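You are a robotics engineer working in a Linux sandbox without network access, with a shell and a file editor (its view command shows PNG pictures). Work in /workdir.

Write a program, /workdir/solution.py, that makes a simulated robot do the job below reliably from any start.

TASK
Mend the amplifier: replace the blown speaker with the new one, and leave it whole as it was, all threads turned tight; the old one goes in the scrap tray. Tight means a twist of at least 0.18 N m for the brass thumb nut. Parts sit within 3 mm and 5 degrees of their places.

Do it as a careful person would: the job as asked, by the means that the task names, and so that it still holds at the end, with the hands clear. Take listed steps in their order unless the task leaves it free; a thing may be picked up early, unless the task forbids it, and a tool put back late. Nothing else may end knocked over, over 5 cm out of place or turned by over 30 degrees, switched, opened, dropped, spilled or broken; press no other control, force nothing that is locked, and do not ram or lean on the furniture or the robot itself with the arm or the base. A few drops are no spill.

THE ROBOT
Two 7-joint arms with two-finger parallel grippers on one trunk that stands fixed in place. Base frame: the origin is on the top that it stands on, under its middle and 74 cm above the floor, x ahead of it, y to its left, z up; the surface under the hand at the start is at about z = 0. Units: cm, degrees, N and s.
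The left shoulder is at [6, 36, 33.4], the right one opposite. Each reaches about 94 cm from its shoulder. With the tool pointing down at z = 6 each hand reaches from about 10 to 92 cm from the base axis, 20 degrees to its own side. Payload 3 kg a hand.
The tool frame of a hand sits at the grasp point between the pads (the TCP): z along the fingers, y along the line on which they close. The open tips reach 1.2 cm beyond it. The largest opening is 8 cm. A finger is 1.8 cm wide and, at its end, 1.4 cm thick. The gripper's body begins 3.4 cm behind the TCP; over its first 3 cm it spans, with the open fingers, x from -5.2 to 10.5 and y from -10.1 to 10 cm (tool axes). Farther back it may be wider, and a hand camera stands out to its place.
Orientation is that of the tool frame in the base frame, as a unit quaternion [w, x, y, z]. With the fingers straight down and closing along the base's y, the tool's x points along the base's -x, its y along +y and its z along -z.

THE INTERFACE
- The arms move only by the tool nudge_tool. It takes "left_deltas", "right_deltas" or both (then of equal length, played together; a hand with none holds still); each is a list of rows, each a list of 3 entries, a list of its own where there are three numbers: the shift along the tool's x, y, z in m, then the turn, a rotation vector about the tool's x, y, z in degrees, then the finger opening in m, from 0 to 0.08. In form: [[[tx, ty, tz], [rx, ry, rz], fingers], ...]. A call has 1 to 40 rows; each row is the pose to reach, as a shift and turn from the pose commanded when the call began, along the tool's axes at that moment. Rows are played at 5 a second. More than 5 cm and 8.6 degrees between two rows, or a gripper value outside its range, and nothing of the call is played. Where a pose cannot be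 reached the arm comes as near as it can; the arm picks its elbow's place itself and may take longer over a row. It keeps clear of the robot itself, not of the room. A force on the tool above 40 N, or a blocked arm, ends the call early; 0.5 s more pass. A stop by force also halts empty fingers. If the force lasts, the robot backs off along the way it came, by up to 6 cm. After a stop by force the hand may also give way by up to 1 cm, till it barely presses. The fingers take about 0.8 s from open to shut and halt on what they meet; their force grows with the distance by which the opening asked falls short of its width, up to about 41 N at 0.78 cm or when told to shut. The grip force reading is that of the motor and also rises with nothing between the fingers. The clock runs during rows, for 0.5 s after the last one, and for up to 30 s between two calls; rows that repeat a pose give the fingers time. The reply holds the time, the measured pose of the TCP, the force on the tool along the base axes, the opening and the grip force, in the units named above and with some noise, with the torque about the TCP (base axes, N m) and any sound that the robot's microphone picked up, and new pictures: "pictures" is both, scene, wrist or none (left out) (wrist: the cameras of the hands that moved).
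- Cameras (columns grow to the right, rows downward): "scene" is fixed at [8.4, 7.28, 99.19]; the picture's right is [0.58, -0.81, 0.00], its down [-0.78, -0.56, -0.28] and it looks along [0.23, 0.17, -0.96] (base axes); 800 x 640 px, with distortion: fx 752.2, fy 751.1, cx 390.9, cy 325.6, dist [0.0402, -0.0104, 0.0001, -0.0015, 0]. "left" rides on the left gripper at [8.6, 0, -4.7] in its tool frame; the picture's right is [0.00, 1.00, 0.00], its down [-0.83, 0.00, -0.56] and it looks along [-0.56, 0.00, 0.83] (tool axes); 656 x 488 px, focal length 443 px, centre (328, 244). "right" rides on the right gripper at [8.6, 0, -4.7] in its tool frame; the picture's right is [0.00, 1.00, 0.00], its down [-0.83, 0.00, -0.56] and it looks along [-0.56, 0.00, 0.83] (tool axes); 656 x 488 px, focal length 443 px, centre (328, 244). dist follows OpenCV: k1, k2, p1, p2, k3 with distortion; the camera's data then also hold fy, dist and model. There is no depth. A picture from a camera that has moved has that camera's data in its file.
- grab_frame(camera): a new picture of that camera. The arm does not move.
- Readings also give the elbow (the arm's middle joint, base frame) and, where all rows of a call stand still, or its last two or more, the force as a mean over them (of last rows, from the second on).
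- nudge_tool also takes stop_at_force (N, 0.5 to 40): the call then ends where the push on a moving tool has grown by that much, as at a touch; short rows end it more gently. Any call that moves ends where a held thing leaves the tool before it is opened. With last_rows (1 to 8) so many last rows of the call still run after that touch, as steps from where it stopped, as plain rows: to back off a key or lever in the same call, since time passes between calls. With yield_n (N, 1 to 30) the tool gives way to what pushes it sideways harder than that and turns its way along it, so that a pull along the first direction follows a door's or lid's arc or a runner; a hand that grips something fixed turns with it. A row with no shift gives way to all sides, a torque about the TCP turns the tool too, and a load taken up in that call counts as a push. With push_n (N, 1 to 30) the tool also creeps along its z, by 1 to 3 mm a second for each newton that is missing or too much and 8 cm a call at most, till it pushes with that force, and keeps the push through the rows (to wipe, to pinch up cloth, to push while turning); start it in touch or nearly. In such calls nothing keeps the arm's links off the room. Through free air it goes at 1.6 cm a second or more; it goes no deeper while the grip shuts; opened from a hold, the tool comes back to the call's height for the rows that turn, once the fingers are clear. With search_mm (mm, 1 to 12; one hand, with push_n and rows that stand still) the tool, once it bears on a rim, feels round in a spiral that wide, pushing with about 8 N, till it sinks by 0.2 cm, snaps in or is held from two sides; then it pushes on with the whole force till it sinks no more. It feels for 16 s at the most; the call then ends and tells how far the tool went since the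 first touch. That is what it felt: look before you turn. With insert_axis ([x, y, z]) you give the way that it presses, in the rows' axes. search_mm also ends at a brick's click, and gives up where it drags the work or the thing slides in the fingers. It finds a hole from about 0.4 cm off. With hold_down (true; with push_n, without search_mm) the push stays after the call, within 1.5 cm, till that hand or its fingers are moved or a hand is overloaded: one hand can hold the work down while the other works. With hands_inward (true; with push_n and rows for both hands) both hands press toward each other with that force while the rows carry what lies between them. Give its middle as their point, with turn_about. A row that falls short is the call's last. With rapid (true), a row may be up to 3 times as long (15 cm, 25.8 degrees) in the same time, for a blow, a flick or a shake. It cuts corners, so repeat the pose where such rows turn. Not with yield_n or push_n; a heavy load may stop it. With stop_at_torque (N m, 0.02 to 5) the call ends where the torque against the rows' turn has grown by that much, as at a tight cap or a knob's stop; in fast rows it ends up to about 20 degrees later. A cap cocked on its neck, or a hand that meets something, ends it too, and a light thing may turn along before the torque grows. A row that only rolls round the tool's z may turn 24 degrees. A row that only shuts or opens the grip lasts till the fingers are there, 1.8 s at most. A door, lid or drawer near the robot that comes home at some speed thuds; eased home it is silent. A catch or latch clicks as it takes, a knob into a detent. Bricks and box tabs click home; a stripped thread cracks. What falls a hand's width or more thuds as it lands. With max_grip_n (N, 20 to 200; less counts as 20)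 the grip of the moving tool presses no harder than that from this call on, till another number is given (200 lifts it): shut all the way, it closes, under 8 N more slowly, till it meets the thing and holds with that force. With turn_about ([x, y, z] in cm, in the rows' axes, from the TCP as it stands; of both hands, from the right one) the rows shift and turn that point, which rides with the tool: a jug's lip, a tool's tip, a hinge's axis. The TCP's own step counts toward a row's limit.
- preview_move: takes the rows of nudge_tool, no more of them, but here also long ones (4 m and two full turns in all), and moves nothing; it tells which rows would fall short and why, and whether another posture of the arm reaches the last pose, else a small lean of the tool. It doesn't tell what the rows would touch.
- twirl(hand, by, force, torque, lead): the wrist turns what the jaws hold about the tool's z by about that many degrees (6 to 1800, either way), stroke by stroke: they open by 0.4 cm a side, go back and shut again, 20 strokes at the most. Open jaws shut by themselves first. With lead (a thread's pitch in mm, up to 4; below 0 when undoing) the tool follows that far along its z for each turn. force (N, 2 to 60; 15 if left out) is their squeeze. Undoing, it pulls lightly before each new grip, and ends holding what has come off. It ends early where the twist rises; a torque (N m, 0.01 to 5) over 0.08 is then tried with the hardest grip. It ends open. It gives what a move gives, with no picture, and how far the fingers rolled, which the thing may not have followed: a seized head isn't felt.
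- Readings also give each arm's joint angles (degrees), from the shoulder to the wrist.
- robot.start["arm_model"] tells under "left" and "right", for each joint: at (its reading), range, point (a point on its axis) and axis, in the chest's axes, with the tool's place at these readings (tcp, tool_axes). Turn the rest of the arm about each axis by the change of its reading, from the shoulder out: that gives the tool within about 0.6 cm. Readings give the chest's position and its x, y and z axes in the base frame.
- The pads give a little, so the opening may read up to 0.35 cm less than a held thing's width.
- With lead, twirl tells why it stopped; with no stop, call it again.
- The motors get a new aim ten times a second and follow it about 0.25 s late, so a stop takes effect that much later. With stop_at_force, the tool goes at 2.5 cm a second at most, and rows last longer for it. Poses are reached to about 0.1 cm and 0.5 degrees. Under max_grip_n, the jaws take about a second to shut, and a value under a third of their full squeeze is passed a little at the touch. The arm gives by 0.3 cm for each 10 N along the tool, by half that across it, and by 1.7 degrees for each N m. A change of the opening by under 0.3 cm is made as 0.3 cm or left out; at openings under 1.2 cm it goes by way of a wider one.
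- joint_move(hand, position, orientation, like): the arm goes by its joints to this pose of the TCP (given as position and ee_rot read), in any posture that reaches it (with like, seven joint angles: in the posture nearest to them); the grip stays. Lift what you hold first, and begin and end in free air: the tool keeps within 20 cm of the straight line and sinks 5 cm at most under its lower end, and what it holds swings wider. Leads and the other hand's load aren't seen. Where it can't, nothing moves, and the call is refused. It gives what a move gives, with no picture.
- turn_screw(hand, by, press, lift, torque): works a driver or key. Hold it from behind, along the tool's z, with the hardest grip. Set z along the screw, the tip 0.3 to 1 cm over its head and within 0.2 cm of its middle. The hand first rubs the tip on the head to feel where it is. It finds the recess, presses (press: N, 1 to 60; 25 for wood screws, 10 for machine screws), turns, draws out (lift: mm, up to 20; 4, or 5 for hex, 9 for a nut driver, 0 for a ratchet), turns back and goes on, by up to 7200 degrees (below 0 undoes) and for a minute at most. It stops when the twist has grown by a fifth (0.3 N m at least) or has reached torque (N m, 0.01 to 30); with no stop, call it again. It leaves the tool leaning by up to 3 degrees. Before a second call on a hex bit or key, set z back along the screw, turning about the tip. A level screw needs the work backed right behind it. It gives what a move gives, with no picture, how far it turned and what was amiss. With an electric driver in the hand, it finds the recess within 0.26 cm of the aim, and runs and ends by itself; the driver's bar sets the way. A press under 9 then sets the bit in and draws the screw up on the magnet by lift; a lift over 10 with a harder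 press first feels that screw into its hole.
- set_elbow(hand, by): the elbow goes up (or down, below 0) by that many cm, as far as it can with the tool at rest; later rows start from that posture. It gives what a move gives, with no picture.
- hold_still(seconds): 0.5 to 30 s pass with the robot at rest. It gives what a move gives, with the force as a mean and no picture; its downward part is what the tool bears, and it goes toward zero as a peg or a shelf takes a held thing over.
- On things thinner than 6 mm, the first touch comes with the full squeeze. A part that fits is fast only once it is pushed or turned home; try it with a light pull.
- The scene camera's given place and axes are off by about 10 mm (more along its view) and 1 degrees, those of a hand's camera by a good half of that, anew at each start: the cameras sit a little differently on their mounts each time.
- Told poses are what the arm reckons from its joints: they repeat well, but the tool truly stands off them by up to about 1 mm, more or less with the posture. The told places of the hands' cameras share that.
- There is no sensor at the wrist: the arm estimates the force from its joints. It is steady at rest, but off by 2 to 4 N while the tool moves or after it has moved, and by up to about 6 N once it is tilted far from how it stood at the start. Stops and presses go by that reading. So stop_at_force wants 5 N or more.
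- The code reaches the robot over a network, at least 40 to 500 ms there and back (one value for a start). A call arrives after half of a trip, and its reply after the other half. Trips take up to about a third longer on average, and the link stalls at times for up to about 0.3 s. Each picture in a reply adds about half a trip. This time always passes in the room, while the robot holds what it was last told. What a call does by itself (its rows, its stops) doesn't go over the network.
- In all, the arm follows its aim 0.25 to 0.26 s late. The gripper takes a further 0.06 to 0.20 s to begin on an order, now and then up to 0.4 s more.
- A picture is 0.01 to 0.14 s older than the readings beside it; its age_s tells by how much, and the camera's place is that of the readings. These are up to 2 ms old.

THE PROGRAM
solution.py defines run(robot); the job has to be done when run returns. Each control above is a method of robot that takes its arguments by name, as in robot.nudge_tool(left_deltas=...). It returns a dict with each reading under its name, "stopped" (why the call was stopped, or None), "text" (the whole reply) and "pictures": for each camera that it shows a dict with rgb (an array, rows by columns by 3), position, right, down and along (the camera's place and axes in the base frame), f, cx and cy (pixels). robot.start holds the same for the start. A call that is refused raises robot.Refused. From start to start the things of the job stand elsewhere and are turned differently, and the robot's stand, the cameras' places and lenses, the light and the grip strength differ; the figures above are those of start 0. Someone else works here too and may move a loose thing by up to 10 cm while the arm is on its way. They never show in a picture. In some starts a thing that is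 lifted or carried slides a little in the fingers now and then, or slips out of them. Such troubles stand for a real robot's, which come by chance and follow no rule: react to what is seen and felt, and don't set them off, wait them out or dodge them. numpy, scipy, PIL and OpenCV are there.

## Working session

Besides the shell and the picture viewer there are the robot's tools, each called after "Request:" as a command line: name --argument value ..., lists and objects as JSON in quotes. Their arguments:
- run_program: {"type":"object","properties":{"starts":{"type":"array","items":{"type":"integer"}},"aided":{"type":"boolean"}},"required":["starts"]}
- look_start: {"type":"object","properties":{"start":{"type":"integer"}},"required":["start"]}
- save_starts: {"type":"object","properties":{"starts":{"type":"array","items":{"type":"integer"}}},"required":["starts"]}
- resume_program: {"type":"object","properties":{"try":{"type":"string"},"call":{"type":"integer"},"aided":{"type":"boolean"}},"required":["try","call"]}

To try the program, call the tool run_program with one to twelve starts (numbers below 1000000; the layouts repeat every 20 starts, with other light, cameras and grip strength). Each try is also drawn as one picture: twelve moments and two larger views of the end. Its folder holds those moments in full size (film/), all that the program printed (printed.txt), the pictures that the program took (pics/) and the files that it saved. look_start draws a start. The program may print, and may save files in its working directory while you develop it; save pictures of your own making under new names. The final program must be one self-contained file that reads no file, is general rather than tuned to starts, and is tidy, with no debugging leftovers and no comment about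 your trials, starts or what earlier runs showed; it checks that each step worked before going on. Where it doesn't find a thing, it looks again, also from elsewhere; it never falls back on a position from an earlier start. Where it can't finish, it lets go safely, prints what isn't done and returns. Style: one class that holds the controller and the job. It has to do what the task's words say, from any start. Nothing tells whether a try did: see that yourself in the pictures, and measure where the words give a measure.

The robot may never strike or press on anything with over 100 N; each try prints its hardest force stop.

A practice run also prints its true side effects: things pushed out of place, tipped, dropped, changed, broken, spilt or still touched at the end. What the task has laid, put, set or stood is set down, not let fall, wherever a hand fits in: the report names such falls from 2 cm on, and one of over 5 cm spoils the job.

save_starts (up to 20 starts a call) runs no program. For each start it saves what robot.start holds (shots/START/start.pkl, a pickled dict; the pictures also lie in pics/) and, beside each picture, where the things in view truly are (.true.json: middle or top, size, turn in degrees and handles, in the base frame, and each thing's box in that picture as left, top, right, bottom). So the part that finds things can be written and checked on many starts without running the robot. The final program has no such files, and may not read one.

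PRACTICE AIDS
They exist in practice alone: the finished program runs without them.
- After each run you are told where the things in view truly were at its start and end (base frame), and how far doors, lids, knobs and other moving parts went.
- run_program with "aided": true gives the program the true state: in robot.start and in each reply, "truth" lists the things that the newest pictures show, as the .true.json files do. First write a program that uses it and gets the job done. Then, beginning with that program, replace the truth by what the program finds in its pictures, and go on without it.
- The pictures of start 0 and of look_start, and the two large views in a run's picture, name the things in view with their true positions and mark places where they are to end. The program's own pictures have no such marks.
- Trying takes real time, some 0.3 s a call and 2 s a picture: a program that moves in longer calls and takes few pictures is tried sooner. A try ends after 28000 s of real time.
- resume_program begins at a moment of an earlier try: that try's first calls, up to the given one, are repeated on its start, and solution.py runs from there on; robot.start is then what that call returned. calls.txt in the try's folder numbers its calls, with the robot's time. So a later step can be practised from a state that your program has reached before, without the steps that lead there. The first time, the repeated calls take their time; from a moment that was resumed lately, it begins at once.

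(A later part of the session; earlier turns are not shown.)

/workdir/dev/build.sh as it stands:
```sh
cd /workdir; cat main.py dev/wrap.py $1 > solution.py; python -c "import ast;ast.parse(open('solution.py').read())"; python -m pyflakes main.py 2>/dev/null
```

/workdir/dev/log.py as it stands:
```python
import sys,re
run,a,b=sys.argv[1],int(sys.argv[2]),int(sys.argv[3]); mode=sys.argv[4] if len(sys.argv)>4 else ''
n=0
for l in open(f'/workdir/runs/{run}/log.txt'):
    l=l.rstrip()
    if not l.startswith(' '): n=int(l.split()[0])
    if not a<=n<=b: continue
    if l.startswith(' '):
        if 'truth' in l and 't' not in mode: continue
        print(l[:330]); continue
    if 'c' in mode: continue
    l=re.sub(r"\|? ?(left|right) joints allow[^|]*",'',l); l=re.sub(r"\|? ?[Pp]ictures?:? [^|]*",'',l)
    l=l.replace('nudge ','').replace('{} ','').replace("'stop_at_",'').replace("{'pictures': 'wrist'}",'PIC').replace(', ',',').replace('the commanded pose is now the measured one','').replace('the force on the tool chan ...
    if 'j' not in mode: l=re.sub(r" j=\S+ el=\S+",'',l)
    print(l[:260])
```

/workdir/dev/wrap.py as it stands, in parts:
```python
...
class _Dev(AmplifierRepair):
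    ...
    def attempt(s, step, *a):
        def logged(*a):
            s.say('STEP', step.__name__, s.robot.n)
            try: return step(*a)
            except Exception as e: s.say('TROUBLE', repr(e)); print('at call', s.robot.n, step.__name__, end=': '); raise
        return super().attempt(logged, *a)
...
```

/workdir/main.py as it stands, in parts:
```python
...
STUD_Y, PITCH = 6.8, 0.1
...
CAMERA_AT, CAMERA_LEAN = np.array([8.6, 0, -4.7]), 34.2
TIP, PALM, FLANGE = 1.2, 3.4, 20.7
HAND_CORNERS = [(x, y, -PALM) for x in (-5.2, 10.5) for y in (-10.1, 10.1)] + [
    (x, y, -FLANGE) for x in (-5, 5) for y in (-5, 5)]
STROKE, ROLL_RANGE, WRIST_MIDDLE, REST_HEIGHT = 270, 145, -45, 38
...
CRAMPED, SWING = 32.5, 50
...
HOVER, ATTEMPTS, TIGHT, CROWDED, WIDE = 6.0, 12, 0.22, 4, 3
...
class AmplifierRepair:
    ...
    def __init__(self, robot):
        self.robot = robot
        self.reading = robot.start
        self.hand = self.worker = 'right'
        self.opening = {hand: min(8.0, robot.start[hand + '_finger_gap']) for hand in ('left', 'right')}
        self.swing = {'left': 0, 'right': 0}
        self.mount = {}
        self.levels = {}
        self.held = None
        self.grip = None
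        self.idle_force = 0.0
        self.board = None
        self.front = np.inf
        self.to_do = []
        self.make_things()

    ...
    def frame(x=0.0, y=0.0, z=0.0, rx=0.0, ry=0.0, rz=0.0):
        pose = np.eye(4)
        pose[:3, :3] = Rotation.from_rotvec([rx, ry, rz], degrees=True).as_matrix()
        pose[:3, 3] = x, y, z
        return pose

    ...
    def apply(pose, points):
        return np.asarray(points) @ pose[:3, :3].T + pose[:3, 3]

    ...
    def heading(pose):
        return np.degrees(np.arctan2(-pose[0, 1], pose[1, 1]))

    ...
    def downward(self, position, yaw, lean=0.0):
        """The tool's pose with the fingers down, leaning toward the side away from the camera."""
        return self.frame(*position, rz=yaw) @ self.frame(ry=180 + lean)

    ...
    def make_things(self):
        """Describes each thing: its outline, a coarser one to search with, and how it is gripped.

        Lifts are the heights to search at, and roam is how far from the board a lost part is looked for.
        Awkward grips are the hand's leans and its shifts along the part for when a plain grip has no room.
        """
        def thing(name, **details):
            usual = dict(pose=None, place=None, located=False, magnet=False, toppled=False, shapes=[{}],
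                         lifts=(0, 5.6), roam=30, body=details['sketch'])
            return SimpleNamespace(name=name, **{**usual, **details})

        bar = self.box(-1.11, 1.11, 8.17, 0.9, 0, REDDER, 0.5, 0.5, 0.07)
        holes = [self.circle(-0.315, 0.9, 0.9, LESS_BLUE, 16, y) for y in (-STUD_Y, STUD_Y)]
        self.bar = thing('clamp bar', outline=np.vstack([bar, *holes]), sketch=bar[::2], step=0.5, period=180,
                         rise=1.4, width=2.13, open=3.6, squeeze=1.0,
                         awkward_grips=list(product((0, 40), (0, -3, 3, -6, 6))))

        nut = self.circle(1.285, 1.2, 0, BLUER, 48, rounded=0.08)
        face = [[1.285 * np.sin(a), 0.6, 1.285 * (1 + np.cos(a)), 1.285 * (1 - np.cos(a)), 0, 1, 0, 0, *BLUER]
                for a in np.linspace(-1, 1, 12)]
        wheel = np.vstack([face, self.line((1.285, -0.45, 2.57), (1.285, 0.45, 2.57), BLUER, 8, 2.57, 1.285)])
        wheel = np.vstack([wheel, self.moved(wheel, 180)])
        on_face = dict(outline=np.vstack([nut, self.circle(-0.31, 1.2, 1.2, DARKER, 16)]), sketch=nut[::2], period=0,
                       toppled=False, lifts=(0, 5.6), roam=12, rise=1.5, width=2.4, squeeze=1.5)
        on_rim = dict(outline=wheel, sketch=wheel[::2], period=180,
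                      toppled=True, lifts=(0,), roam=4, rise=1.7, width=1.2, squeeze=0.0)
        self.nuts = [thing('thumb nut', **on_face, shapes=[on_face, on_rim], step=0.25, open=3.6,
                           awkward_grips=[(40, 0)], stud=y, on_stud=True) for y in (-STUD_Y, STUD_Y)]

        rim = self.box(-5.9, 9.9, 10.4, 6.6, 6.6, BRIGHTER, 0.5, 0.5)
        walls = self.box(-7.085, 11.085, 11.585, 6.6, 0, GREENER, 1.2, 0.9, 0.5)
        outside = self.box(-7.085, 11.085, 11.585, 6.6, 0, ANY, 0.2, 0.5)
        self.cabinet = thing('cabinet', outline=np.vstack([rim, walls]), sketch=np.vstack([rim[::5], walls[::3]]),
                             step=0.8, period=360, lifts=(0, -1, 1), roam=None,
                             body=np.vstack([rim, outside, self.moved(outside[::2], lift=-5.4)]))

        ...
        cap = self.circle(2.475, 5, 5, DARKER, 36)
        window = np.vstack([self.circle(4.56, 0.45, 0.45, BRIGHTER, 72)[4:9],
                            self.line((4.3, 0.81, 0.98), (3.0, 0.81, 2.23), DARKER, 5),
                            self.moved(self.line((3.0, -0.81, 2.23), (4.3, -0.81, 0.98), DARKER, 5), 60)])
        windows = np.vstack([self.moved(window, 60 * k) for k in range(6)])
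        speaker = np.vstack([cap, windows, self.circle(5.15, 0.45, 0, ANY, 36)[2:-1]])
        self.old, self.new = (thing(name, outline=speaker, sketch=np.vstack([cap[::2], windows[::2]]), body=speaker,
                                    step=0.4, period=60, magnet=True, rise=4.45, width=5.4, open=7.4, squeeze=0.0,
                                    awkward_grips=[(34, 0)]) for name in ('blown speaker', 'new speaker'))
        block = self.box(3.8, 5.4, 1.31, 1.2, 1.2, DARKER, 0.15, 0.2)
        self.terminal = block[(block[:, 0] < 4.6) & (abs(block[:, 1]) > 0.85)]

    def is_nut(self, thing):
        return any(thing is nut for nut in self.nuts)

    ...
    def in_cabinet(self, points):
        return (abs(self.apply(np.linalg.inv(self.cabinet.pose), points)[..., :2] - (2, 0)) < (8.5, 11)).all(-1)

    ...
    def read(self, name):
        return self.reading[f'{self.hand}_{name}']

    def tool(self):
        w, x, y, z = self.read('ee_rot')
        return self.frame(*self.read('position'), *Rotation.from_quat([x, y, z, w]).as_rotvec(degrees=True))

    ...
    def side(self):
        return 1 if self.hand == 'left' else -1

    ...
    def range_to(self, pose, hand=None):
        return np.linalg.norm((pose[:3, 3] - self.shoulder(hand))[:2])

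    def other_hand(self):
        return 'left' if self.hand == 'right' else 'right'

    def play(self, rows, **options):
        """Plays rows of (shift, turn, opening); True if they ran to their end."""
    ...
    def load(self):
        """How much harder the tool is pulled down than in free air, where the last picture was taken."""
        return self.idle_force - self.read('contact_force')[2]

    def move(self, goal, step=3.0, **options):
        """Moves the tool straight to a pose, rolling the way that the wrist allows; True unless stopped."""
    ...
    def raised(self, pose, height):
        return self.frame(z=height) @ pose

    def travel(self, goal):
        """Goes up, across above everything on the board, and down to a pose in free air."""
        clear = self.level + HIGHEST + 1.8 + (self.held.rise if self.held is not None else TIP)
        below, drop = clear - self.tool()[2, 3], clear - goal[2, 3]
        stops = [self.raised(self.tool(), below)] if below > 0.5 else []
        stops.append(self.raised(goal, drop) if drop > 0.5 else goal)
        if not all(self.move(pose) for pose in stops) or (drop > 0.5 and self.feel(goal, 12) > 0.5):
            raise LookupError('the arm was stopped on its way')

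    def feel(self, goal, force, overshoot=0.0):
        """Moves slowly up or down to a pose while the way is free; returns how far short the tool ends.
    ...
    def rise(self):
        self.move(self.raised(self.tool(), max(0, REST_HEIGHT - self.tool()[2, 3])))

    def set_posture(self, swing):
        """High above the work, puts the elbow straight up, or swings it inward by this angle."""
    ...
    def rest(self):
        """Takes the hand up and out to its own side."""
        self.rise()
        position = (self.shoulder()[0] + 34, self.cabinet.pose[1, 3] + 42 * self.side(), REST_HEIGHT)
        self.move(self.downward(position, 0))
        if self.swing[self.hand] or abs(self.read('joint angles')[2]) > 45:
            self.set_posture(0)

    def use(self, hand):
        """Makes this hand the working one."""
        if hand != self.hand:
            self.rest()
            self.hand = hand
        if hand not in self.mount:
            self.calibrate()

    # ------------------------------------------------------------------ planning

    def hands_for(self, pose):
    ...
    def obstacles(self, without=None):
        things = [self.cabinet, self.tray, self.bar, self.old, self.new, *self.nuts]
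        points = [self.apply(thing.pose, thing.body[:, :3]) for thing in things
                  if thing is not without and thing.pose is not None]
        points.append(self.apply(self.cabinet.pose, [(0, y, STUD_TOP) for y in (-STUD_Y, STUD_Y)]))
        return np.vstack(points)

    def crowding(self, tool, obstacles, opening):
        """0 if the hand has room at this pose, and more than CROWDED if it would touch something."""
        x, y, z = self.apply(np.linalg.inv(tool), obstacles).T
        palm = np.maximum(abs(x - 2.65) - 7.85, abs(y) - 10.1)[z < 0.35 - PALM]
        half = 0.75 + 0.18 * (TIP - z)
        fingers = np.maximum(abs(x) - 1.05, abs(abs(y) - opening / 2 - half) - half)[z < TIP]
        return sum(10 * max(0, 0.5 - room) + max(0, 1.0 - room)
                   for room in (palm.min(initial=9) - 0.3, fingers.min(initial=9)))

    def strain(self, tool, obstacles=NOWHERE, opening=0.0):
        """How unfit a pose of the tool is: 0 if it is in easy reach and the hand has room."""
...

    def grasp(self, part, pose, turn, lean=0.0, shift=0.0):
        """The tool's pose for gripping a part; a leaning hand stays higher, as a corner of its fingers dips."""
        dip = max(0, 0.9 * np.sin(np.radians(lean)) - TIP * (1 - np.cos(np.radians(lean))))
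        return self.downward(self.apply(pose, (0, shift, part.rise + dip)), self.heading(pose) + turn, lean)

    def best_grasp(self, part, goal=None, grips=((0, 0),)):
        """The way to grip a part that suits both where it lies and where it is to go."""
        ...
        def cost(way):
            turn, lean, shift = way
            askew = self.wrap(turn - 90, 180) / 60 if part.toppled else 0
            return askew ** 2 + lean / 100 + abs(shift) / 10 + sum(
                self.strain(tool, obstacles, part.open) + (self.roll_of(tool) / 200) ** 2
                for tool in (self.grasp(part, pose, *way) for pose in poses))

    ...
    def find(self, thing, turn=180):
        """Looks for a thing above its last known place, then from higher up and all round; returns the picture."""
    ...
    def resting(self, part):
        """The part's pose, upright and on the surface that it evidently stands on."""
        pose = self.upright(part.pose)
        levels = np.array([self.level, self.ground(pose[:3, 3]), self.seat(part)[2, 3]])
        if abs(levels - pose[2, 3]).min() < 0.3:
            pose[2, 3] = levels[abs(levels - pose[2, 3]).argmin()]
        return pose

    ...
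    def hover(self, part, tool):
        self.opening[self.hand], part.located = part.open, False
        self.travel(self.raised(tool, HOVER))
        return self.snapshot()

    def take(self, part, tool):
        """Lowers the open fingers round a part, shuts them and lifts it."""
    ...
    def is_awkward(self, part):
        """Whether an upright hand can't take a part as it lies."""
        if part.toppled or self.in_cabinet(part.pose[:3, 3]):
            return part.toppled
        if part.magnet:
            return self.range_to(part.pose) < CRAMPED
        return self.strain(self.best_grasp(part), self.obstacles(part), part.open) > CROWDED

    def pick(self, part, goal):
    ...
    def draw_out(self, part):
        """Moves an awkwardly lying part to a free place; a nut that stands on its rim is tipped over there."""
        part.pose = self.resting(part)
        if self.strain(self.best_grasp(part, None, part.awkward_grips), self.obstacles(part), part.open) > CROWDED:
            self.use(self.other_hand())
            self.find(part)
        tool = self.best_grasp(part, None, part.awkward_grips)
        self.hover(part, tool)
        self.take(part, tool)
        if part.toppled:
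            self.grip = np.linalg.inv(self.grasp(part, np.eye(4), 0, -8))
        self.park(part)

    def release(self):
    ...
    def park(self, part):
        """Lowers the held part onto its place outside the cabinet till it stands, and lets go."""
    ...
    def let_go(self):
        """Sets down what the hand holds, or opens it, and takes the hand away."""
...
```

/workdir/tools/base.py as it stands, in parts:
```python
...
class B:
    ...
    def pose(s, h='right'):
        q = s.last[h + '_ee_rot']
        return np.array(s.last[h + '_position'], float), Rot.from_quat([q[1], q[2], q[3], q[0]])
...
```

```bash
cd /workdir && ls runs/020_start2 runs/020_start2/film | head -40; python dev/log.py 020_start21 140 185 t
```

```text
runs/020_start2:
calls.txt
film
film.png
log.txt
pics
printed.txt
solution.py
views.pkl

runs/020_start2/film:
00_0s.png
01_47s.png
02_86s.png
03_126s.png
04_186s.png
05_262s.png
06_324s.png
07_452s.png
08_627s.png
09_775s.png
10_908s.png
11_1042s.png
140 t=336.3 l n=2 p=[26.01,-4.09,12.17] F=[0.5,-1.2,-1.4] M=[0.24,-0.02,-0.13] gap=2.39 g=0.0
141 t=338.5 l n=6 p=[30.39,-4.12,26.2] F=[-1.7,1.2,-2.4] M=[-0.06,0.17,-0.1] gap=2.39 g=0.1
142 t=339.5 l n=1 PIC p=[30.39,-4.12,26.18] F=[-1.8,1.0,-2.3] M=[-0.04,0.16,-0.11] gap=2.39 g=0.1
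   # truth [('new spe', [26.7, 39.3, 3.4], 155.0, 0), ('clamp b', [30.0, 19.0, 7.6], -90.0, 0), ('brass t', [30.0, 25.8, 8.6], -90.0, 0), ('brass t', [26.8, -4.1, 2.1], -180.0, 90), ('blown s', [30.4, 19.0, 4.6], -90.0, 0), ('practic', [32.6, 19.0, 4.9], -90.0, 0)]
   # spot thumb nut False [25.69 -3.95  0.9 ][-0.  -0.   0.3] ['0.22/64', '0.48/23', '0.28/64', '0.23/64', '0.61/23', '0.28/64', '0.20/64', '0.23/64', '0.22/64']
   # spot thumb nut True [26.77 -4.14  0.91][ 0.  -0.  -0.4] ['1.00/40']
143 t=344.0 l n=4 p=[30.48,-4.09,38.05] F=[-0.9,0.9,-2.3] M=[-0.08,0.17,-0.32] gap=2.39 g=0.0
144 t=349.2 l n=22 p=[40.2,60.85,37.79] F=[-1.5,-1.0,-0.3] M=[0.15,-0.12,-0.26] gap=2.39 g=0.0
145 t=350.2 l n=1 p=[40.21,60.86,38.0] F=[-1.6,-0.8,-0.4] M=[-0.06,-0.22,-0.24] gap=2.39 g=0.1
146 t=355.4 l joint n=0 {'hand': 'left','position': [40.21,60.86,38.0],'orientation': [np.float64(5.823319872497247e-17),np.float64(-0.3091284139040243),np.float64(0.9510203066797166),np.float64(1.8928656130653075e-17)],'like': [-36.01342504926621,-20.0,0.0,12
   # TROUBLE LookupError('the thumb nut still stands on its rim')
   # STEP put_aside 146
147 t=361.8 r n=28 p=[26.79,-4.1,12.23] F=[-1.2,-0.4,2.5] M=[0.07,-0.07,0.22] gap=3.58 g=0.1
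148 t=364.4 r n=9 {force': 12} p=[26.76,-4.13,8.91] F=[-1.6,1.4,2.5] M=[-0.1,-0.13,0.19] gap=3.58 g=0.0
149 t=365.4 r n=1 PIC p=[26.76,-4.13,8.92] F=[-1.5,1.3,2.5] M=[-0.09,-0.12,0.17] gap=3.58 g=0.0
   # truth [('new spe', [26.7, 39.3, 3.4], 155.0, 0), ('clamp b', [30.0, 19.0, 7.6], -90.0, 0), ('brass t', [30.0, 25.8, 8.6], -90.0, 0), ('brass t', [26.8, -4.1, 2.1], -180.0, 90), ('blown s', [30.4, 19.0, 4.6], -90.0, 0), ('practic', [32.6, 19.0, 4.9], -90.0, 0)]
150 t=370.9 r n=16 {force': 8} p=[26.75,-4.09,2.92] F=[-1.5,0.1,2.9] M=[-0.01,0.07,0.23] gap=3.58 g=0.1
151 t=372.1 r n=1 p=[26.75,-4.1,2.93] F=[-1.5,0.1,3.1] M=[-0.03,0.08,0.24] gap=1.21 g=32.7
152 t=374.5 r n=8 {force': 14} p=[26.77,-4.16,5.74] F=[-2.5,0.3,2.1] M=[0.0,-0.15,0.03] gap=1.21 g=33.2
153 t=376.0 r n=3 p=[26.72,-4.18,12.7] F=[-1.0,0.5,2.0] M=[0.0,-0.03,0.11] gap=1.21 g=33.4
154 t=382.1 r n=29 p=[26.26,-4.08,12.73] F=[-1.0,-0.3,1.1] M=[0.18,-0.29,-0.07] gap=1.21 g=33.0 right hand out of reach,approached as far as the arm can: row 23 (row 23: joint 7 at its end (1 is at the shoulder); short by 0.0 cm and 6.0 degrees) 
155 t=391.1 r n=40 {force': 12} p=[26.08,-4.0,6.41] F=[0.1,-1.7,0.0] M=[0.22,-0.01,0.17] gap=1.21 g=33.0
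156 t=392.3 r n=2 {force': 12} p=[26.1,-4.04,6.13] F=[0.5,-2.0,0.4] M=[0.13,-0.05,0.18] gap=1.21 g=32.9
157 t=393.3 r n=1 PIC p=[26.1,-4.05,6.13] F=[0.6,-2.0,0.3] M=[0.13,-0.04,0.16] gap=1.21 g=32.4
   # truth [('new spe', [26.7, 39.3, 3.4], 155.0, 0), ('clamp b', [30.0, 19.0, 7.6], -90.0, 0), ('brass t', [30.0, 25.8, 8.6], -90.0, 0), ('brass t', [26.7, -4.0, 5.6], 1.0, 90), ('blown s', [30.4, 19.0, 4.6], -90.0, 0), ('practic', [32.6, 19.0, 4.9], -90.0, 0)]
   # grip thumb nut [0.24 0.   1.68][0. 8. 0.] ['0.67/8', '0.44/16', '0.00/14', '0.50/14']
158 t=395.9 r n=7 {force': 7} p=[26.11,-4.07,3.57] F=[-0.8,-0.6,0.3] M=[0.19,-0.2,0.14] gap=1.21 g=32.9
159 t=398.1 r n=8 {force': 7} p=[26.04,-4.11,2.67] F=[-0.3,-0.1,0.5] M=[0.04,-0.08,0.21] gap=1.21 g=32.6 stopped in row 7 (right hand): the force on the tool changed by as much as was asked; the commanded pose now lies on the row's line,as far along as the too
160 t=399.7 r n=1 p=[26.04,-4.11,2.66] F=[-0.3,0.0,0.7] M=[0.04,-0.05,0.23] gap=2.39 g=0.0
161 t=401.5 r n=5 p=[26.05,-4.14,8.66] F=[-0.1,0.1,0.3] M=[0.0,-0.02,0.0] gap=2.39 g=0.0
162 t=402.5 r n=1 PIC p=[26.05,-4.13,8.7] F=[0.4,-0.7,0.4] M=[0.15,0.01,0.02] gap=2.39 g=0.1
   # truth [('new spe', [26.7, 39.3, 3.4], 155.0, 0), ('clamp b', [30.0, 19.0, 7.6], -90.0, 0), ('brass t', [30.0, 25.8, 8.6], -90.0, 0), ('brass t', [26.7, -4.1, 2.1], 0.0, 90), ('blown s', [30.4, 19.0, 4.6], -90.0, 0), ('practic', [32.6, 19.0, 4.9], -90.0, 0)]
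163 t=403.9 r n=2 p=[26.03,-4.13,12.27] F=[-0.3,0.0,0.3] M=[0.04,-0.12,0.02] gap=2.39 g=0.1
164 t=406.1 r n=6 p=[30.52,-4.15,26.2] F=[1.9,0.5,-0.8] M=[-0.06,0.15,-0.07] gap=2.39 g=0.1
165 t=407.1 r n=1 PIC p=[30.51,-4.15,26.17] F=[1.9,0.4,-0.8] M=[-0.05,0.16,-0.09] gap=2.39 g=0.1
   # truth [('new spe', [26.7, 39.3, 3.4], 155.0, 0), ('clamp b', [30.0, 19.0, 7.6], -90.0, 0), ('brass t', [30.0, 25.8, 8.6], -90.0, 0), ('brass t', [26.7, -4.1, 2.1], 0.0, 90), ('blown s', [30.4, 19.0, 4.6], -90.0, 0), ('practic', [32.6, 19.0, 4.9], -90.0, 0)]
   # spot thumb nut False [26.04 -4.31  0.9 ][0.  0.  0.1] ['0.17/64', '0.25/64', '0.23/64', '0.28/64', '0.27/64', '0.23/64', '0.33/21', '0.11/64', '0.20/64']
   # spot thumb nut True [26.7  -4.15  0.96][ 0.  -0.   0.1] ['1.00/40']
   # TROUBLE LookupError('the thumb nut still stands on its rim')
   # STEP put_aside 165
166 t=415.0 r n=24 p=[26.65,-4.18,12.19] F=[-1.4,1.7,2.7] M=[-0.06,-0.07,0.18] gap=3.6 g=0.0
167 t=417.6 r n=9 {force': 12} p=[26.7,-4.15,8.9] F=[-1.7,0.9,3.1] M=[-0.03,-0.12,0.24] gap=3.6 g=0.0
168 t=418.6 r n=1 PIC p=[26.69,-4.15,8.91] F=[-1.7,1.0,3.1] M=[-0.06,-0.13,0.23] gap=3.6 g=0.1
   # truth [('new spe', [26.7, 39.3, 3.4], 155.0, 0), ('clamp b', [30.0, 19.0, 7.6], -90.0, 0), ('brass t', [30.0, 25.8, 8.6], -90.0, 0), ('brass t', [26.7, -4.1, 2.1], 0.0, 90), ('blown s', [30.4, 19.0, 4.6], -90.0, 0), ('practic', [32.6, 19.0, 4.9], -90.0, 0)]
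169 t=422.6 r n=15 {force': 8} p=[26.67,-4.16,2.9] F=[-1.6,2.0,4.3] M=[-0.12,-0.02,0.12] gap=3.6 g=0.0
170 t=424.1 r n=1 p=[26.68,-4.16,2.91] F=[-2.0,0.9,3.3] M=[0.04,0.01,0.23] gap=1.21 g=32.8
171 t=426.3 r n=7 {force': 14} p=[26.7,-4.15,5.78] F=[-2.8,-0.2,0.8] M=[0.06,-0.2,0.14] gap=1.21 g=33.3
172 t=427.7 r n=3 p=[26.7,-4.09,12.69] F=[-2.3,-0.7,4.0] M=[0.14,-0.04,0.12] gap=1.21 g=33.0
173 t=429.9 r n=7 p=[26.04,-4.1,12.67] F=[0.9,1.1,-0.9] M=[-0.01,-0.01,0.01] gap=1.21 g=33.3
174 t=434.1 r n=17 {force': 12} p=[26.12,-4.08,6.16] F=[1.3,-0.3,0.2] M=[0.08,0.01,0.12] gap=1.21 g=33.0
175 t=435.1 r n=1 PIC p=[26.12,-4.08,6.14] F=[1.2,-0.3,0.2] M=[0.06,-0.01,0.1] gap=1.21 g=33.3
   # truth [('new spe', [26.7, 39.3, 3.4], 155.0, 0), ('clamp b', [30.0, 19.0, 7.6], -90.0, 0), ('brass t', [30.0, 25.8, 8.6], -90.0, 0), ('brass t', [25.5, -4.1, 5.6], 0.0, 90), ('blown s', [30.4, 19.0, 4.6], -90.0, 0), ('practic', [32.6, 19.0, 4.9], -90.0, 0)]
   # grip thumb nut [0.24 0.   1.68][0. 8. 0.] ['0.00/8', '0.57/14', '0.00/9', '0.58/7', '0.05/20', '0.47/17', '0.12/26']
176 t=437.8 r n=7 {force': 7} p=[26.09,-4.12,3.63] F=[1.1,0.7,-1.3] M=[-0.06,0.05,0.22] gap=1.21 g=33.1
177 t=440.2 r n=9 {force': 7} p=[26.09,-4.06,2.7] F=[0.4,1.1,-1.8] M=[-0.12,0.0,0.07] gap=1.21 g=33.1 stopped in row 8 (right hand): the force on the tool changed by as much as was asked; the commanded pose now lies on the row's line,as far along as the tool g
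178 t=441.9 r n=1 p=[26.09,-4.06,2.69] F=[0.4,1.2,-1.6] M=[-0.12,0.0,0.08] gap=2.39 g=0.0
179 t=443.7 r n=5 p=[26.08,-4.17,8.66] F=[1.2,-1.4,-0.3] M=[0.13,0.01,-0.13] gap=2.39 g=0.0
180 t=444.7 r n=1 PIC p=[26.07,-4.16,8.65] F=[1.2,-1.5,-0.2] M=[0.12,0.01,-0.14] gap=2.39 g=0.1
   # truth [('new spe', [26.7, 39.3, 3.4], 155.0, 0), ('clamp b', [30.0, 19.0, 7.6], -90.0, 0), ('brass t', [30.0, 25.8, 8.6], -90.0, 0), ('brass t', [25.4, -4.1, 2.1], 1.0, 90), ('blown s', [30.4, 19.0, 4.6], -90.0, 0), ('practic', [32.6, 19.0, 4.9], -90.0, 0)]
181 t=446.1 r n=2 p=[26.01,-4.17,12.22] F=[2.1,-0.3,-0.2] M=[0.1,0.1,-0.14] gap=2.39 g=0.1
182 t=448.9 r n=10 p=[22.12,-1.82,26.28] F=[-2.8,-0.5,2.2] M=[0.21,-0.22,0.15] gap=2.39 g=0.0
183 t=449.9 r n=1 PIC p=[22.14,-1.81,26.25] F=[-2.7,-0.5,2.3] M=[0.21,-0.22,0.16] gap=2.39 g=0.1
   # truth [('new spe', [26.7, 39.3, 3.4], 155.0, 0), ('clamp b', [30.0, 19.0, 7.6], -90.0, 0), ('brass t', [30.0, 25.8, 8.6], -90.0, 0), ('brass t', [25.4, -4.1, 2.1], 1.0, 90), ('blown s', [30.4, 19.0, 4.6], -90.0, 0), ('practic', [32.6, 19.0, 4.9], -90.0, 0)]
   # spot thumb nut False [26.02 -3.68  0.9 ][   0.     0.  -179.5] ['0.48/27', '0.20/64', '0.35/37', '0.20/40', '0.52/21', '0.16/64', '0.20/51', '0.27/64', '0.23/64']
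   # spot thumb nut True [25.37 -4.11  0.93][   0.     0.  -179.2] ['1.00/40']
   # TROUBLE LookupError('the thumb nut still stands on its rim')
   # STEP put_aside 183
184 t=454.3 r n=5 p=[25.41,-4.18,12.22] F=[-4.1,-1.0,3.8] M=[0.16,-0.21,0.35] gap=3.6 g=0.1
185 t=456.9 r n=9 {force': 12} p=[25.39,-4.13,8.86] F=[-3.1,2.0,6.3] M=[-0.02,0.05,0.15] gap=3.6 g=0.0
```

View /workdir/runs/020_start2/film.png

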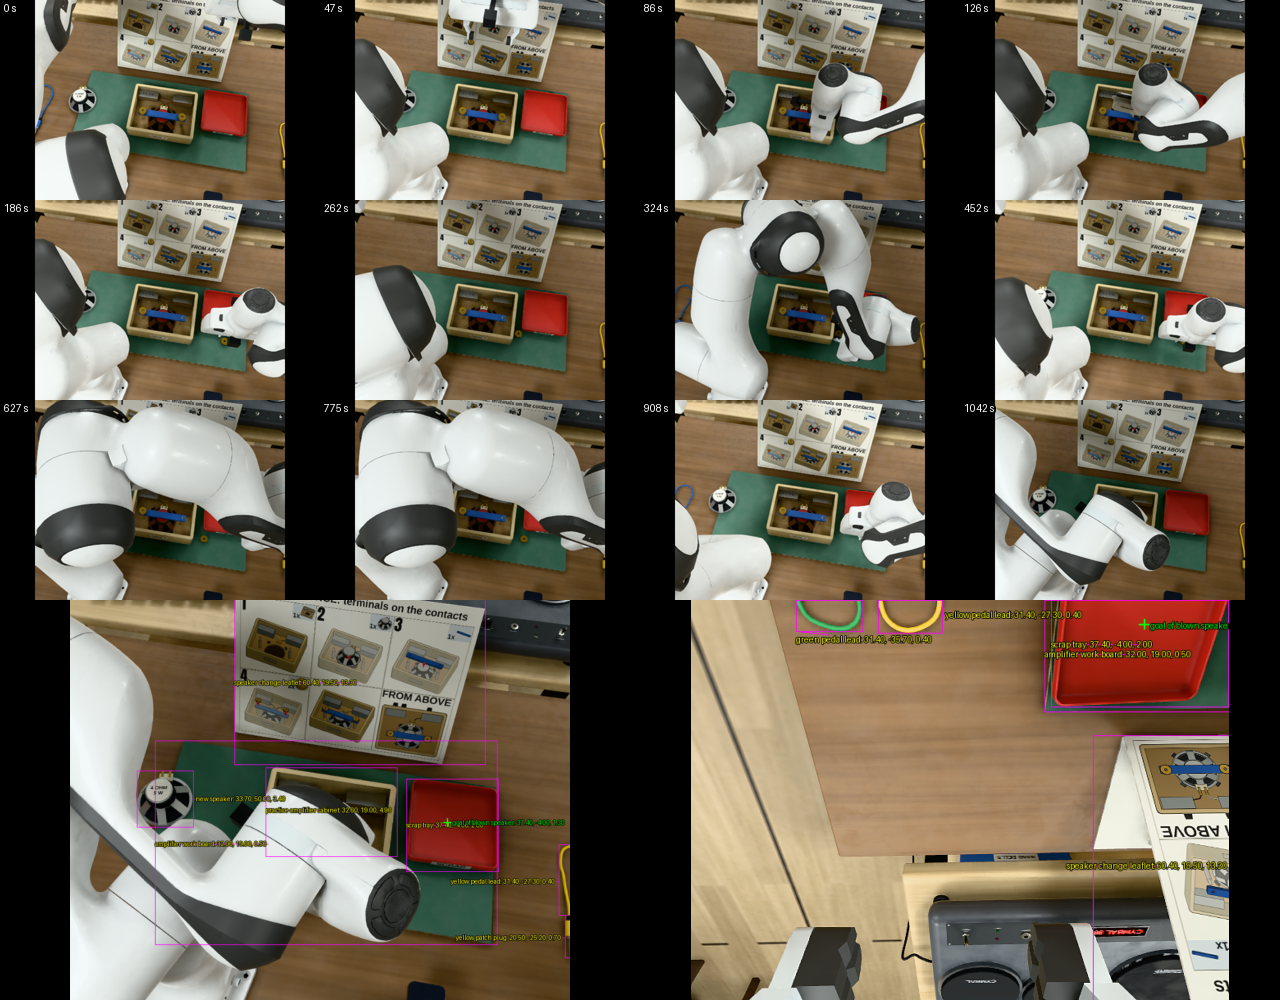

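```bash
cd /workdir && cat > dev/x_probe.py <<'EOF'

def _probe(s, x, y, yaw, lean=0, low=2.3, top=9.0):
    c = s.cabinet.pose
    p = s.apply(c, (x, y, 0)); h = s.heading(c)
    s.travel(s.downward((p[0], p[1], 12.2), h + yaw, lean))
    s.move(s.downward((p[0], p[1], top), h + yaw, lean))
    s.feel(s.downward((p[0], p[1], low), h + yaw, lean), 6)
    z = s.tool()[2, 3] - s.level
    s.move(s.raised(s.tool(), 2))
    return round(z, 2)
def _mend(s):
    s.attempt(s.survey)
    s.opening[s.hand] = 3.6
    W = -11.585
    # tool x points along -x at yaw 0; at yaw 90 along -y (camera side away from the wall)
    print('back side', [(d, _probe(s, -4.5, W - d, 90)) for d in (1.2, 1.5, 1.8, 2.1, 2.4, 2.7, 3.0, 3.5, 4.2)])
    for lean in (-10, -20):
        print('back side lean', lean, [(d, _probe(s, -5.5, W - d, 90, lean)) for d in (1.3, 1.8, 2.3)])
    # hand along the back wall, camera side away
    print('ends', [(d, _probe(s, -5.0, W - d, 0)) for d in (4.5, 6, 8, 9, 9.6, 10.2, 10.8)])
    print('ends2', [(d, _probe(s, -5.0, W - d, 180)) for d in (8, 9.6, 10.2, 10.8)])
    s.rest()
_Dev.mend = _mend
EOF
sh dev/build.sh dev/x_probe.py
```

```text
(no output)
```

Request:
run_program --starts '[2]' --aided true

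```text
start 2: the program ran to its end; ended at 308 s after 173 calls; force stops 10, the hardest at 40 N; side effects: none; picture: runs/021_start2/film.png
truly, at the start (base frame, cm): new speaker middle [33.7, 50.0, 3.4], turned -79.0 degrees; clamp bar middle [30.0, 19.0, 7.6], turned -90.0 degrees; brass thumb nut middle [30.0, 25.8, 8.6], turned -90.0 degrees; brass thumb nut middle [30.0, 12.2, 8.6], turned -90.0 degrees; blown speaker middle [30.4, 19.0, 4.6], turned -90.0 degrees; scrap tray top [37.0, -3.2, 1.3], turned -90.0 degrees; speaker change leaflet middle [60.4, 19.5, 13.3], turned -90.0 degrees; blue pedal lead middle [31.4, 65.3, 0.4]; scrap tray middle [37.0, -3.2, 2.0], turned -90.0 degrees; blue patch plug middle [20.5, 63.2, 0.7], turned -90.0 degrees; red pedal lead middle [31.4, 73.7, 0.4]; practice amplifier cabinet middle [32.6, 19.0, 4.9], turned -90.0 degrees; amplifier work board middle [32.0, 19.0, 0.5], turned -90.0 degrees; drum pad set volume knob middle [81.1, -7.0, 8.4], turned to 0.0 degrees (shut 0.0, open 270.0)
truly, at the end (base frame, cm): new speaker middle [33.7, 50.0, 3.4], turned -79.0 degrees; clamp bar middle [30.0, 19.0, 7.6], turned -90.0 degrees; brass thumb nut middle [30.0, 25.8, 8.6], turned -90.0 degrees; brass thumb nut middle [30.0, 12.2, 8.6], turned -90.0 degrees; blown speaker middle [30.4, 19.0, 4.6], turned -90.0 degrees; scrap tray top [37.0, -3.2, 1.3], turned -90.0 degrees; blue pedal lead middle [31.4, 65.3, 0.4]; yellow pedal lead middle [31.4, -27.3, 0.4]; red pedal lead middle [31.4, 73.7, 0.4]; green pedal lead middle [31.4, -35.7, 0.4]; yellow patch plug middle [20.5, -25.2, 0.7], turned -90.0 degrees; scrap tray middle [37.0, -3.2, 2.0], turned -90.0 degrees
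truly, parts that move: drum pad set volume knob turns from 0 (shut) to 270 (open) degrees: 0 at the start, 0 to 0 on the way, 0 at the end
back side [(1.2, np.float64(3.17)), (1.5, np.float64(3.08)), (1.8, np.float64(2.07)), (2.1, np.float64(2.07)), (2.4, np.float64(2.07)), (2.7, np.float64(2.07)), (3.0, np.float64(2.08)), (3.5, np.float64(2.06)), (4.2, np.float64(2.05))]
back side lean -10 [(1.3, np.float64(1.64)), (1.8, np.float64(1.62)), (2.3, np.float64(1.55))]
back side lean -20 [(1.3, np.float64(1.43)), (1.8, np.float64(1.45)), (2.3, np.float64(1.44))]
ends [(4.5, np.float64(3.16)), (6, np.float64(3.16)), (8, np.float64(3.11)), (9, np.float64(3.11)), (9.6, np.float64(2.6)), (10.2, np.float64(1.39)), (10.8, np.float64(1.44))]
ends2 [(8, np.float64(3.06)), (9.6, np.float64(2.6)), (10.2, np.float64(1.45)), (10.8, np.float64(1.37))]
cpu 12
```

```bash
cd /workdir && python - <<'EOF'
import pickle,numpy as np,json,glob
np.set_printoptions(precision=1,suppress=True)
for k in range(20):
    s=pickle.load(open(f'shots/{k}/start.pkl','rb'))
    sh={h:np.add(s['arm_model'][h]['point'][0],s['chest position']) for h in('left','right')}
    T={}
    for f in glob.glob(f'shots/{k}/pics/*.true.json'):
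        d=json.load(open(f)); d=d if isinstance(d,list) else d.get('things',d)
        for t in d:
            if 'centre' in t: T[t['name'][:9]]=(t['centre'],t.get('yaw'))
    print(k,sh['left'],sh['right'],T.get('practice '),T.get('scrap tra'),T.get('new speak'))
EOF
for r in runs/017_*; do echo $r $(grep -m1 "stop_at_torque" $r/log.txt | cut -d' ' -f3); done | tr '\n' ' '
```

```text
0 [ 6.  36.  33.4] [  6.  -36.   33.4] ([32.6, 19.0, 4.9], -90.0) ([37.0, -3.2, 2.0], -90.0) ([39.3, 47.1, 3.4], -1.0)
1 [ 6.  36.  33.4] [  6.  -36.   33.4] ([32.7, 19.0, 4.9], -90.0) ([37.0, -3.2, 2.0], -90.0) ([26.7, 39.3, 3.4], 155.0)
2 [ 6.  36.  33.4] [  6.  -36.   33.4] ([32.6, 19.0, 4.9], -90.0) ([37.0, -3.2, 2.0], -90.0) ([33.7, 50.0, 3.4], -79.0)
3 [ 6.  36.  33.4] [  6.  -36.   33.4] ([32.7, 19.0, 4.9], -90.0) ([37.0, -3.2, 2.0], -90.0) ([39.3, 43.8, 3.4], -96.0)
4 [ 6.  36.  33.4] [  6.  -36.   33.4] ([32.6, 19.0, 4.9], -90.0) ([37.0, -3.2, 2.0], -90.0) ([28.9, 44.7, 3.4], -159.0)
5 [ 6.  36.  33.4] [  6.  -36.   33.4] ([32.6, 19.0, 4.9], -90.0) ([37.0, -3.2, 2.0], -90.0) ([28.2, 42.5, 3.4], 151.0)
6 [ 6.  36.  33.4] [  6.  -36.   33.4] ([32.7, 19.0, 4.9], -90.0) ([37.0, -3.2, 2.0], -90.0) ([30.8, 42.3, 3.4], 146.0)
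7 [ 6.  36.  33.4] [  6.  -36.   33.4] ([32.7, 19.0, 4.9], -90.0) ([37.0, -3.2, 2.0], -90.0) ([36.3, 45.4, 3.4], 180.0)
8 [ 6.  36.  33.4] [  6.  -36.   33.4] ([32.6, 19.0, 4.9], -90.0) ([37.0, -3.2, 2.0], -90.0) ([41.7, 40.9, 3.4], -175.0)
9 [ 6.  36.  33.4] [  6.  -36.   33.4] ([32.7, 19.0, 4.9], -90.0) ([37.0, -3.2, 2.0], -90.0) ([41.6, 47.3, 3.4], -98.0)
10 [ 6.  36.  33.4] [  6.  -36.   33.4] ([32.7, 19.0, 4.9], -90.0) ([37.0, -3.2, 2.0], -90.0) ([35.3, 45.3, 3.4], -116.0)
11 [ 6.  36.  33.4] [  6.  -36.   33.4] ([32.7, 19.0, 4.9], -90.0) ([37.0, -3.2, 2.0], -90.0) ([30.0, 42.1, 3.4], 152.0)
12 [ 6.  36.  33.4] [  6.  -36.   33.4] ([32.7, 19.0, 4.9], -90.0) ([37.0, -3.2, 2.0], -90.0) ([30.4, 45.4, 3.4], 156.0)
13 [ 6.  36.  33.4] [  6.  -36.   33.4] ([32.6, 19.0, 4.9], -90.0) ([37.0, -3.2, 2.0], -90.0) ([25.7, 40.1, 3.4], 144.0)
14 [ 6.  36.  33.4] [  6.  -36.   33.4] ([32.7, 19.0, 4.9], -90.0) ([37.0, -3.2, 2.0], -90.0) ([39.9, 45.9, 3.4], 48.0)
15 [ 6.  36.  33.4] [  6.  -36.   33.4] ([32.7, 19.0, 4.9], -90.0) ([37.0, -3.2, 2.0], -90.0) ([26.8, 43.9, 3.4], 66.0)
16 [ 6.  36.  33.4] [  6.  -36.   33.4] ([32.6, 19.0, 4.9], -90.0) ([37.0, -3.2, 2.0], -90.0) ([41.8, 41.7, 3.4], 178.0)
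17 [ 6.  36.  33.4] [  6.  -36.   33.4] ([32.7, 19.0, 4.9], -90.0) ([37.0, -3.2, 2.0], -90.0) ([38.1, 45.4, 3.4], 152.0)
18 [ 6.  36.  33.4] [  6.  -36.   33.4] ([32.7, 19.0, 4.9], -90.0) ([37.0, -3.2, 2.0], -90.0) ([25.6, 40.8, 3.4], 107.0)
19 [ 6.  36.  33.4] [  6.  -36.   33.4] ([32.7, 19.0, 4.9], -90.0) ([37.0, -3.2, 2.0], -90.0) ([39.2, 46.4, 3.4], 0.0)
runs/017_start27 r runs/017_start28 r runs/017_start29 r runs/017_start30 r runs/017_start31 r runs/017_start32 r runs/017_start33 r runs/017_start34 r runs/017_start35 runs/017_start36 r runs/017_start37 r runs/017_start39 
```

```bash
cd /workdir && cp main.py dev/main_v5.py && python - <<'EOF'
s=open('main.py').read()
def rep(a,b,n=1):
    global s
    assert s.count(a)==n,(a,s.count(a))
    s=s.replace(a,b)
rep("""TIP, PALM, FLANGE = 1.2, 3.4, 20.7
""","""TIP, PALM, FLANGE = 1.2, 3.4, 20.7
HAND_BLOCKS = [(-1.8, 10.5, PALM), (-5.2, 0.0, 4.45)]  # from and to which x, and how far behind the TCP
""")
rep("""        self.idle_force = 0.0
        self.board""","""        self.idle_force = 0.0
        self.wary = False
        self.board""")
rep("""        Awkward grips are the hand's leans and its shifts along the part for when a plain grip has no room.
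""","""        Awkward grips (a lean, a shift along the part and a lift) are for when a plain grip has no room.
""")
rep("awkward_grips=list(product((0, 40), (0, -3, 3, -6, 6))))","awkward_grips=list(product((0, -12, 40), (0, -3, 3, -6, 6), [0])))")
rep("awkward_grips=[(40, 0)], stud=y, on_stud=True) for y in (-STUD_Y, STUD_Y)]",
    "awkward_grips=[(0, 0, 0.55), (-12, 0, 0.25)], stud=y, on_stud=True)\n                     for y in (-STUD_Y, STUD_Y)]")
rep("""awkward_grips=[(34, 0)]) for name""","""awkward_grips=[(34, 0, 0)]) for name""")
rep("""        x, y, z = self.apply(np.linalg.inv(tool), obstacles).T
        palm = np.maximum(abs(x - 2.65) - 7.85, abs(y) - 10.1)[z < 0.35 - PALM]
        half = 0.75 + 0.18 * (TIP - z)
        fingers = np.maximum(abs(x) - 1.05, abs(abs(y) - opening / 2 - half) - half)[z < TIP]
        return sum(10 * max(0, 0.5 - room) + max(0, 1.0 - room)
                   for room in (palm.min(initial=9) - 0.3, fingers.min(initial=9)))
""","""        x, y, z = self.apply(np.linalg.inv(tool), obstacles).T
        body = np.concatenate([np.max([near - x, x - far, abs(y) - 10.1], axis=0)[z < -depth]
                               for near, far, depth in HAND_BLOCKS])
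        half = 0.75 + 0.18 * (TIP - z)
        fingers = np.maximum(abs(x) - 1.05, abs(abs(y) - opening / 2 - half) - half)[z < TIP]
        return sum(10 * max(0, 0.5 - room) + max(0, 1.0 - room)
                   for room in (body.min(initial=9) - 0.3, fingers.min(initial=9)))
""")
rep("""    def grasp(self, part, pose, turn, lean=0.0, shift=0.0):
        \"\"\"The tool's pose for gripping a part; a leaning hand stays higher, as a corner of its fingers dips.\"\"\"
        dip = max(0, 0.9 * np.sin(np.radians(lean)) - TIP * (1 - np.cos(np.radians(lean))))
        return self.downward(self.apply(pose, (0, shift, part.rise + dip)), self.heading(pose) + turn, lean)

    def best_grasp(self, part, goal=None, grips=((0, 0),)):""","""    def grasp(self, part, pose, turn, lean=0.0, shift=0.0, lift=0.0):
        \"\"\"The tool's pose for gripping a part; a leaning hand stays higher, as a corner of its fingers dips.\"\"\"
        dip = 0.9 * abs(np.sin(np.radians(lean))) - TIP * (1 - np.cos(np.radians(lean)))
        return self.downward(self.apply(pose, (0, shift, part.rise + dip + lift)), self.heading(pose) + turn, lean)

    def best_grasp(self, part, goal=None, grips=((0, 0, 0),)):""")
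rep("""            turn, lean, shift = way
""","""            turn, lean, shift, _ = way
""")
rep("askew ** 2 + lean / 100 + abs(shift) / 10","askew ** 2 + abs(lean) / 100 + abs(shift) / 10")
rep("""        if part.toppled or self.in_cabinet(part.pose[:3, 3]):
            return part.toppled
        if part.magnet:
            return self.range_to(part.pose) < CRAMPED
        return self.strain(self.best_grasp(part), self.obstacles(part), part.open) > CROWDED
""","""        if self.in_cabinet(part.pose[:3, 3]):
            return self.is_nut(part)
        if part.magnet:
            return self.range_to(part.pose) < CRAMPED
        return part.toppled or self.strain(self.best_grasp(part), self.obstacles(part), part.open) > CROWDED
""")
rep("""        \"\"\"Moves an awkwardly lying part to a free place; a nut that stands on its rim is tipped over there.\"\"\"
        part.pose = self.resting(part)
        if self.strain(self.best_grasp(part, None, part.awkward_grips), self.obstacles(part), part.open) > CROWDED:
            self.use(self.other_hand())
            self.find(part)
        tool = self.best_grasp(part, None, part.awkward_grips)
        self.hover(part, tool)
        self.take(part, tool)
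        if part.toppled:
            self.grip = np.linalg.inv(self.grasp(part, np.eye(4), 0, -8))
        self.park(part)
""","""        \"\"\"Moves an awkwardly lying part to a free place; a standing nut, if held by its rim, is tipped over there.\"\"\"
        part.pose = self.resting(part)
        tool = self.best_grasp(part, None, part.awkward_grips)
        self.hover(part, tool)
        self.take(part, tool)
        if part.toppled and self.read('finger_gap') > part.width + 0.6:
            self.grip = np.linalg.inv(self.grasp(part, np.eye(4), 0, 40))
        self.park(part)
""")
rep("""        \"\"\"Goes up, across above everything on the board, and down to a pose in free air.\"\"\"
""","""        \"\"\"Goes up, across above everything on the board, and down to a pose in free air; after a bump, warily.\"\"\"
""")
rep("""        if not all(self.move(pose) for pose in stops) or (drop > 0.5 and self.feel(goal, 12) > 0.5):
            raise LookupError('the arm was stopped on its way')
""","""        if not all(self.move(pose, **({'stop_at_force': 15} if self.wary else {})) for pose in stops):
            self.wary = True
            raise LookupError('the arm was stopped on its way')
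        if drop > 0.5 and self.feel(goal, 12) > 0.5:
            raise LookupError('the arm could not go down')
""")
rep("""        \"\"\"Takes the hand up and out to its own side.\"\"\"
""","""        \"\"\"Takes the hand up and out to its own side; False if it doesn't get there.\"\"\"
""")
rep("""            self.set_posture(0)

    def use(self, hand):
        \"\"\"Makes this hand the working one.\"\"\"
        if hand != self.hand:
            self.rest()
            self.hand = hand
""","""            self.set_posture(0)
        return np.linalg.norm(self.tool()[:3, 3] - position) < 8

    def make_way_for(self, hand):
        if hand != self.hand and not any(self.rest() for _ in range(3)):
            raise RuntimeError(f'the {self.hand} arm cannot get out of the way')
        self.hand = hand

    def use(self, hand):
        \"\"\"Makes this hand the working one.\"\"\"
        self.make_way_for(hand)
""")
rep("""            self.rest()
            self.hand = looker
            self.rise()
""","""            self.make_way_for(looker)
            self.rise()
""")
open('main.py','w').write(s)
EOF
grep -n "other_hand" main.py; awk 'length>120{print FILENAME": "FNR}' main.py
cat > dev/x_drop.py <<'EOF'

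def _truth(s, name):
    return [(t['centre'], t['yaw'], t['tilt']) for t in s._truth if t['name'].startswith(name) and 'centre' in t]
_snap = _Dev.snapshot
def _snapshot(s):
    v = _snap(s); s._truth = s.reading.get('truth') or []
    if getattr(s, '_report', None): print('   landed', _truth(s, s._report)); s._report = None
    return v
_Dev.snapshot = _snapshot
def _drop(s, part, x, y, z, name, lean=0, dx=0, dy=0):
    s.attempt(s.pick, part, part.place if part.place is not None else part.pose)
    t = s.downward((x, y, z), s.heading(s.tool()), lean)
    s.travel(t)
    d = np.linalg.inv(t)[:3, :3] @ (dx, dy, 0)
    s.held = None
    s.play([(d * k, (0, 0, 0), part.squeeze if k < 1 else part.open) for k in (0, 1, 2)])
    part.pose = s.frame(x, y, s.level); part.located = False; s._report = name
    print('drop', x, y, z, 'call', s.robot.n)
def _mend(s):
    s.attempt(s.survey); s.attempt(s.plan_places)
    nut = s.nuts[0]
    s.attempt(s.take_off_nut, nut)
    try:
        for a in _DROPS:
            _drop(s, nut, *a)
            s.attempt(s.put_aside, nut)
            print('   back', s.robot.n, _truth(s, 'brass'))
        s.attempt(s.fit_nut, nut); s.attempt(s.tighten_nut, nut)
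    except RuntimeError as e: print(e); s.let_go()
    s.rest()
_Dev.mend = _mend
_DROPS = [(28, 5.0, 12.5, 'brass'), (26, 6.9, 12.5, 'brass'), (22.6, 20, 12.5, 'brass'), (29.2, 0, 12.5, 'brass'), (31, 6.0, 12.5, 'brass'), (21.4, 10, 12.5, 'brass')]
EOF
sh dev/build.sh dev/x_drop.py
```

```text
470:    def other_hand(self):
623:        cost += max(0, CRAMPED - self.range_to(tool, self.other_hand())) / 3
```

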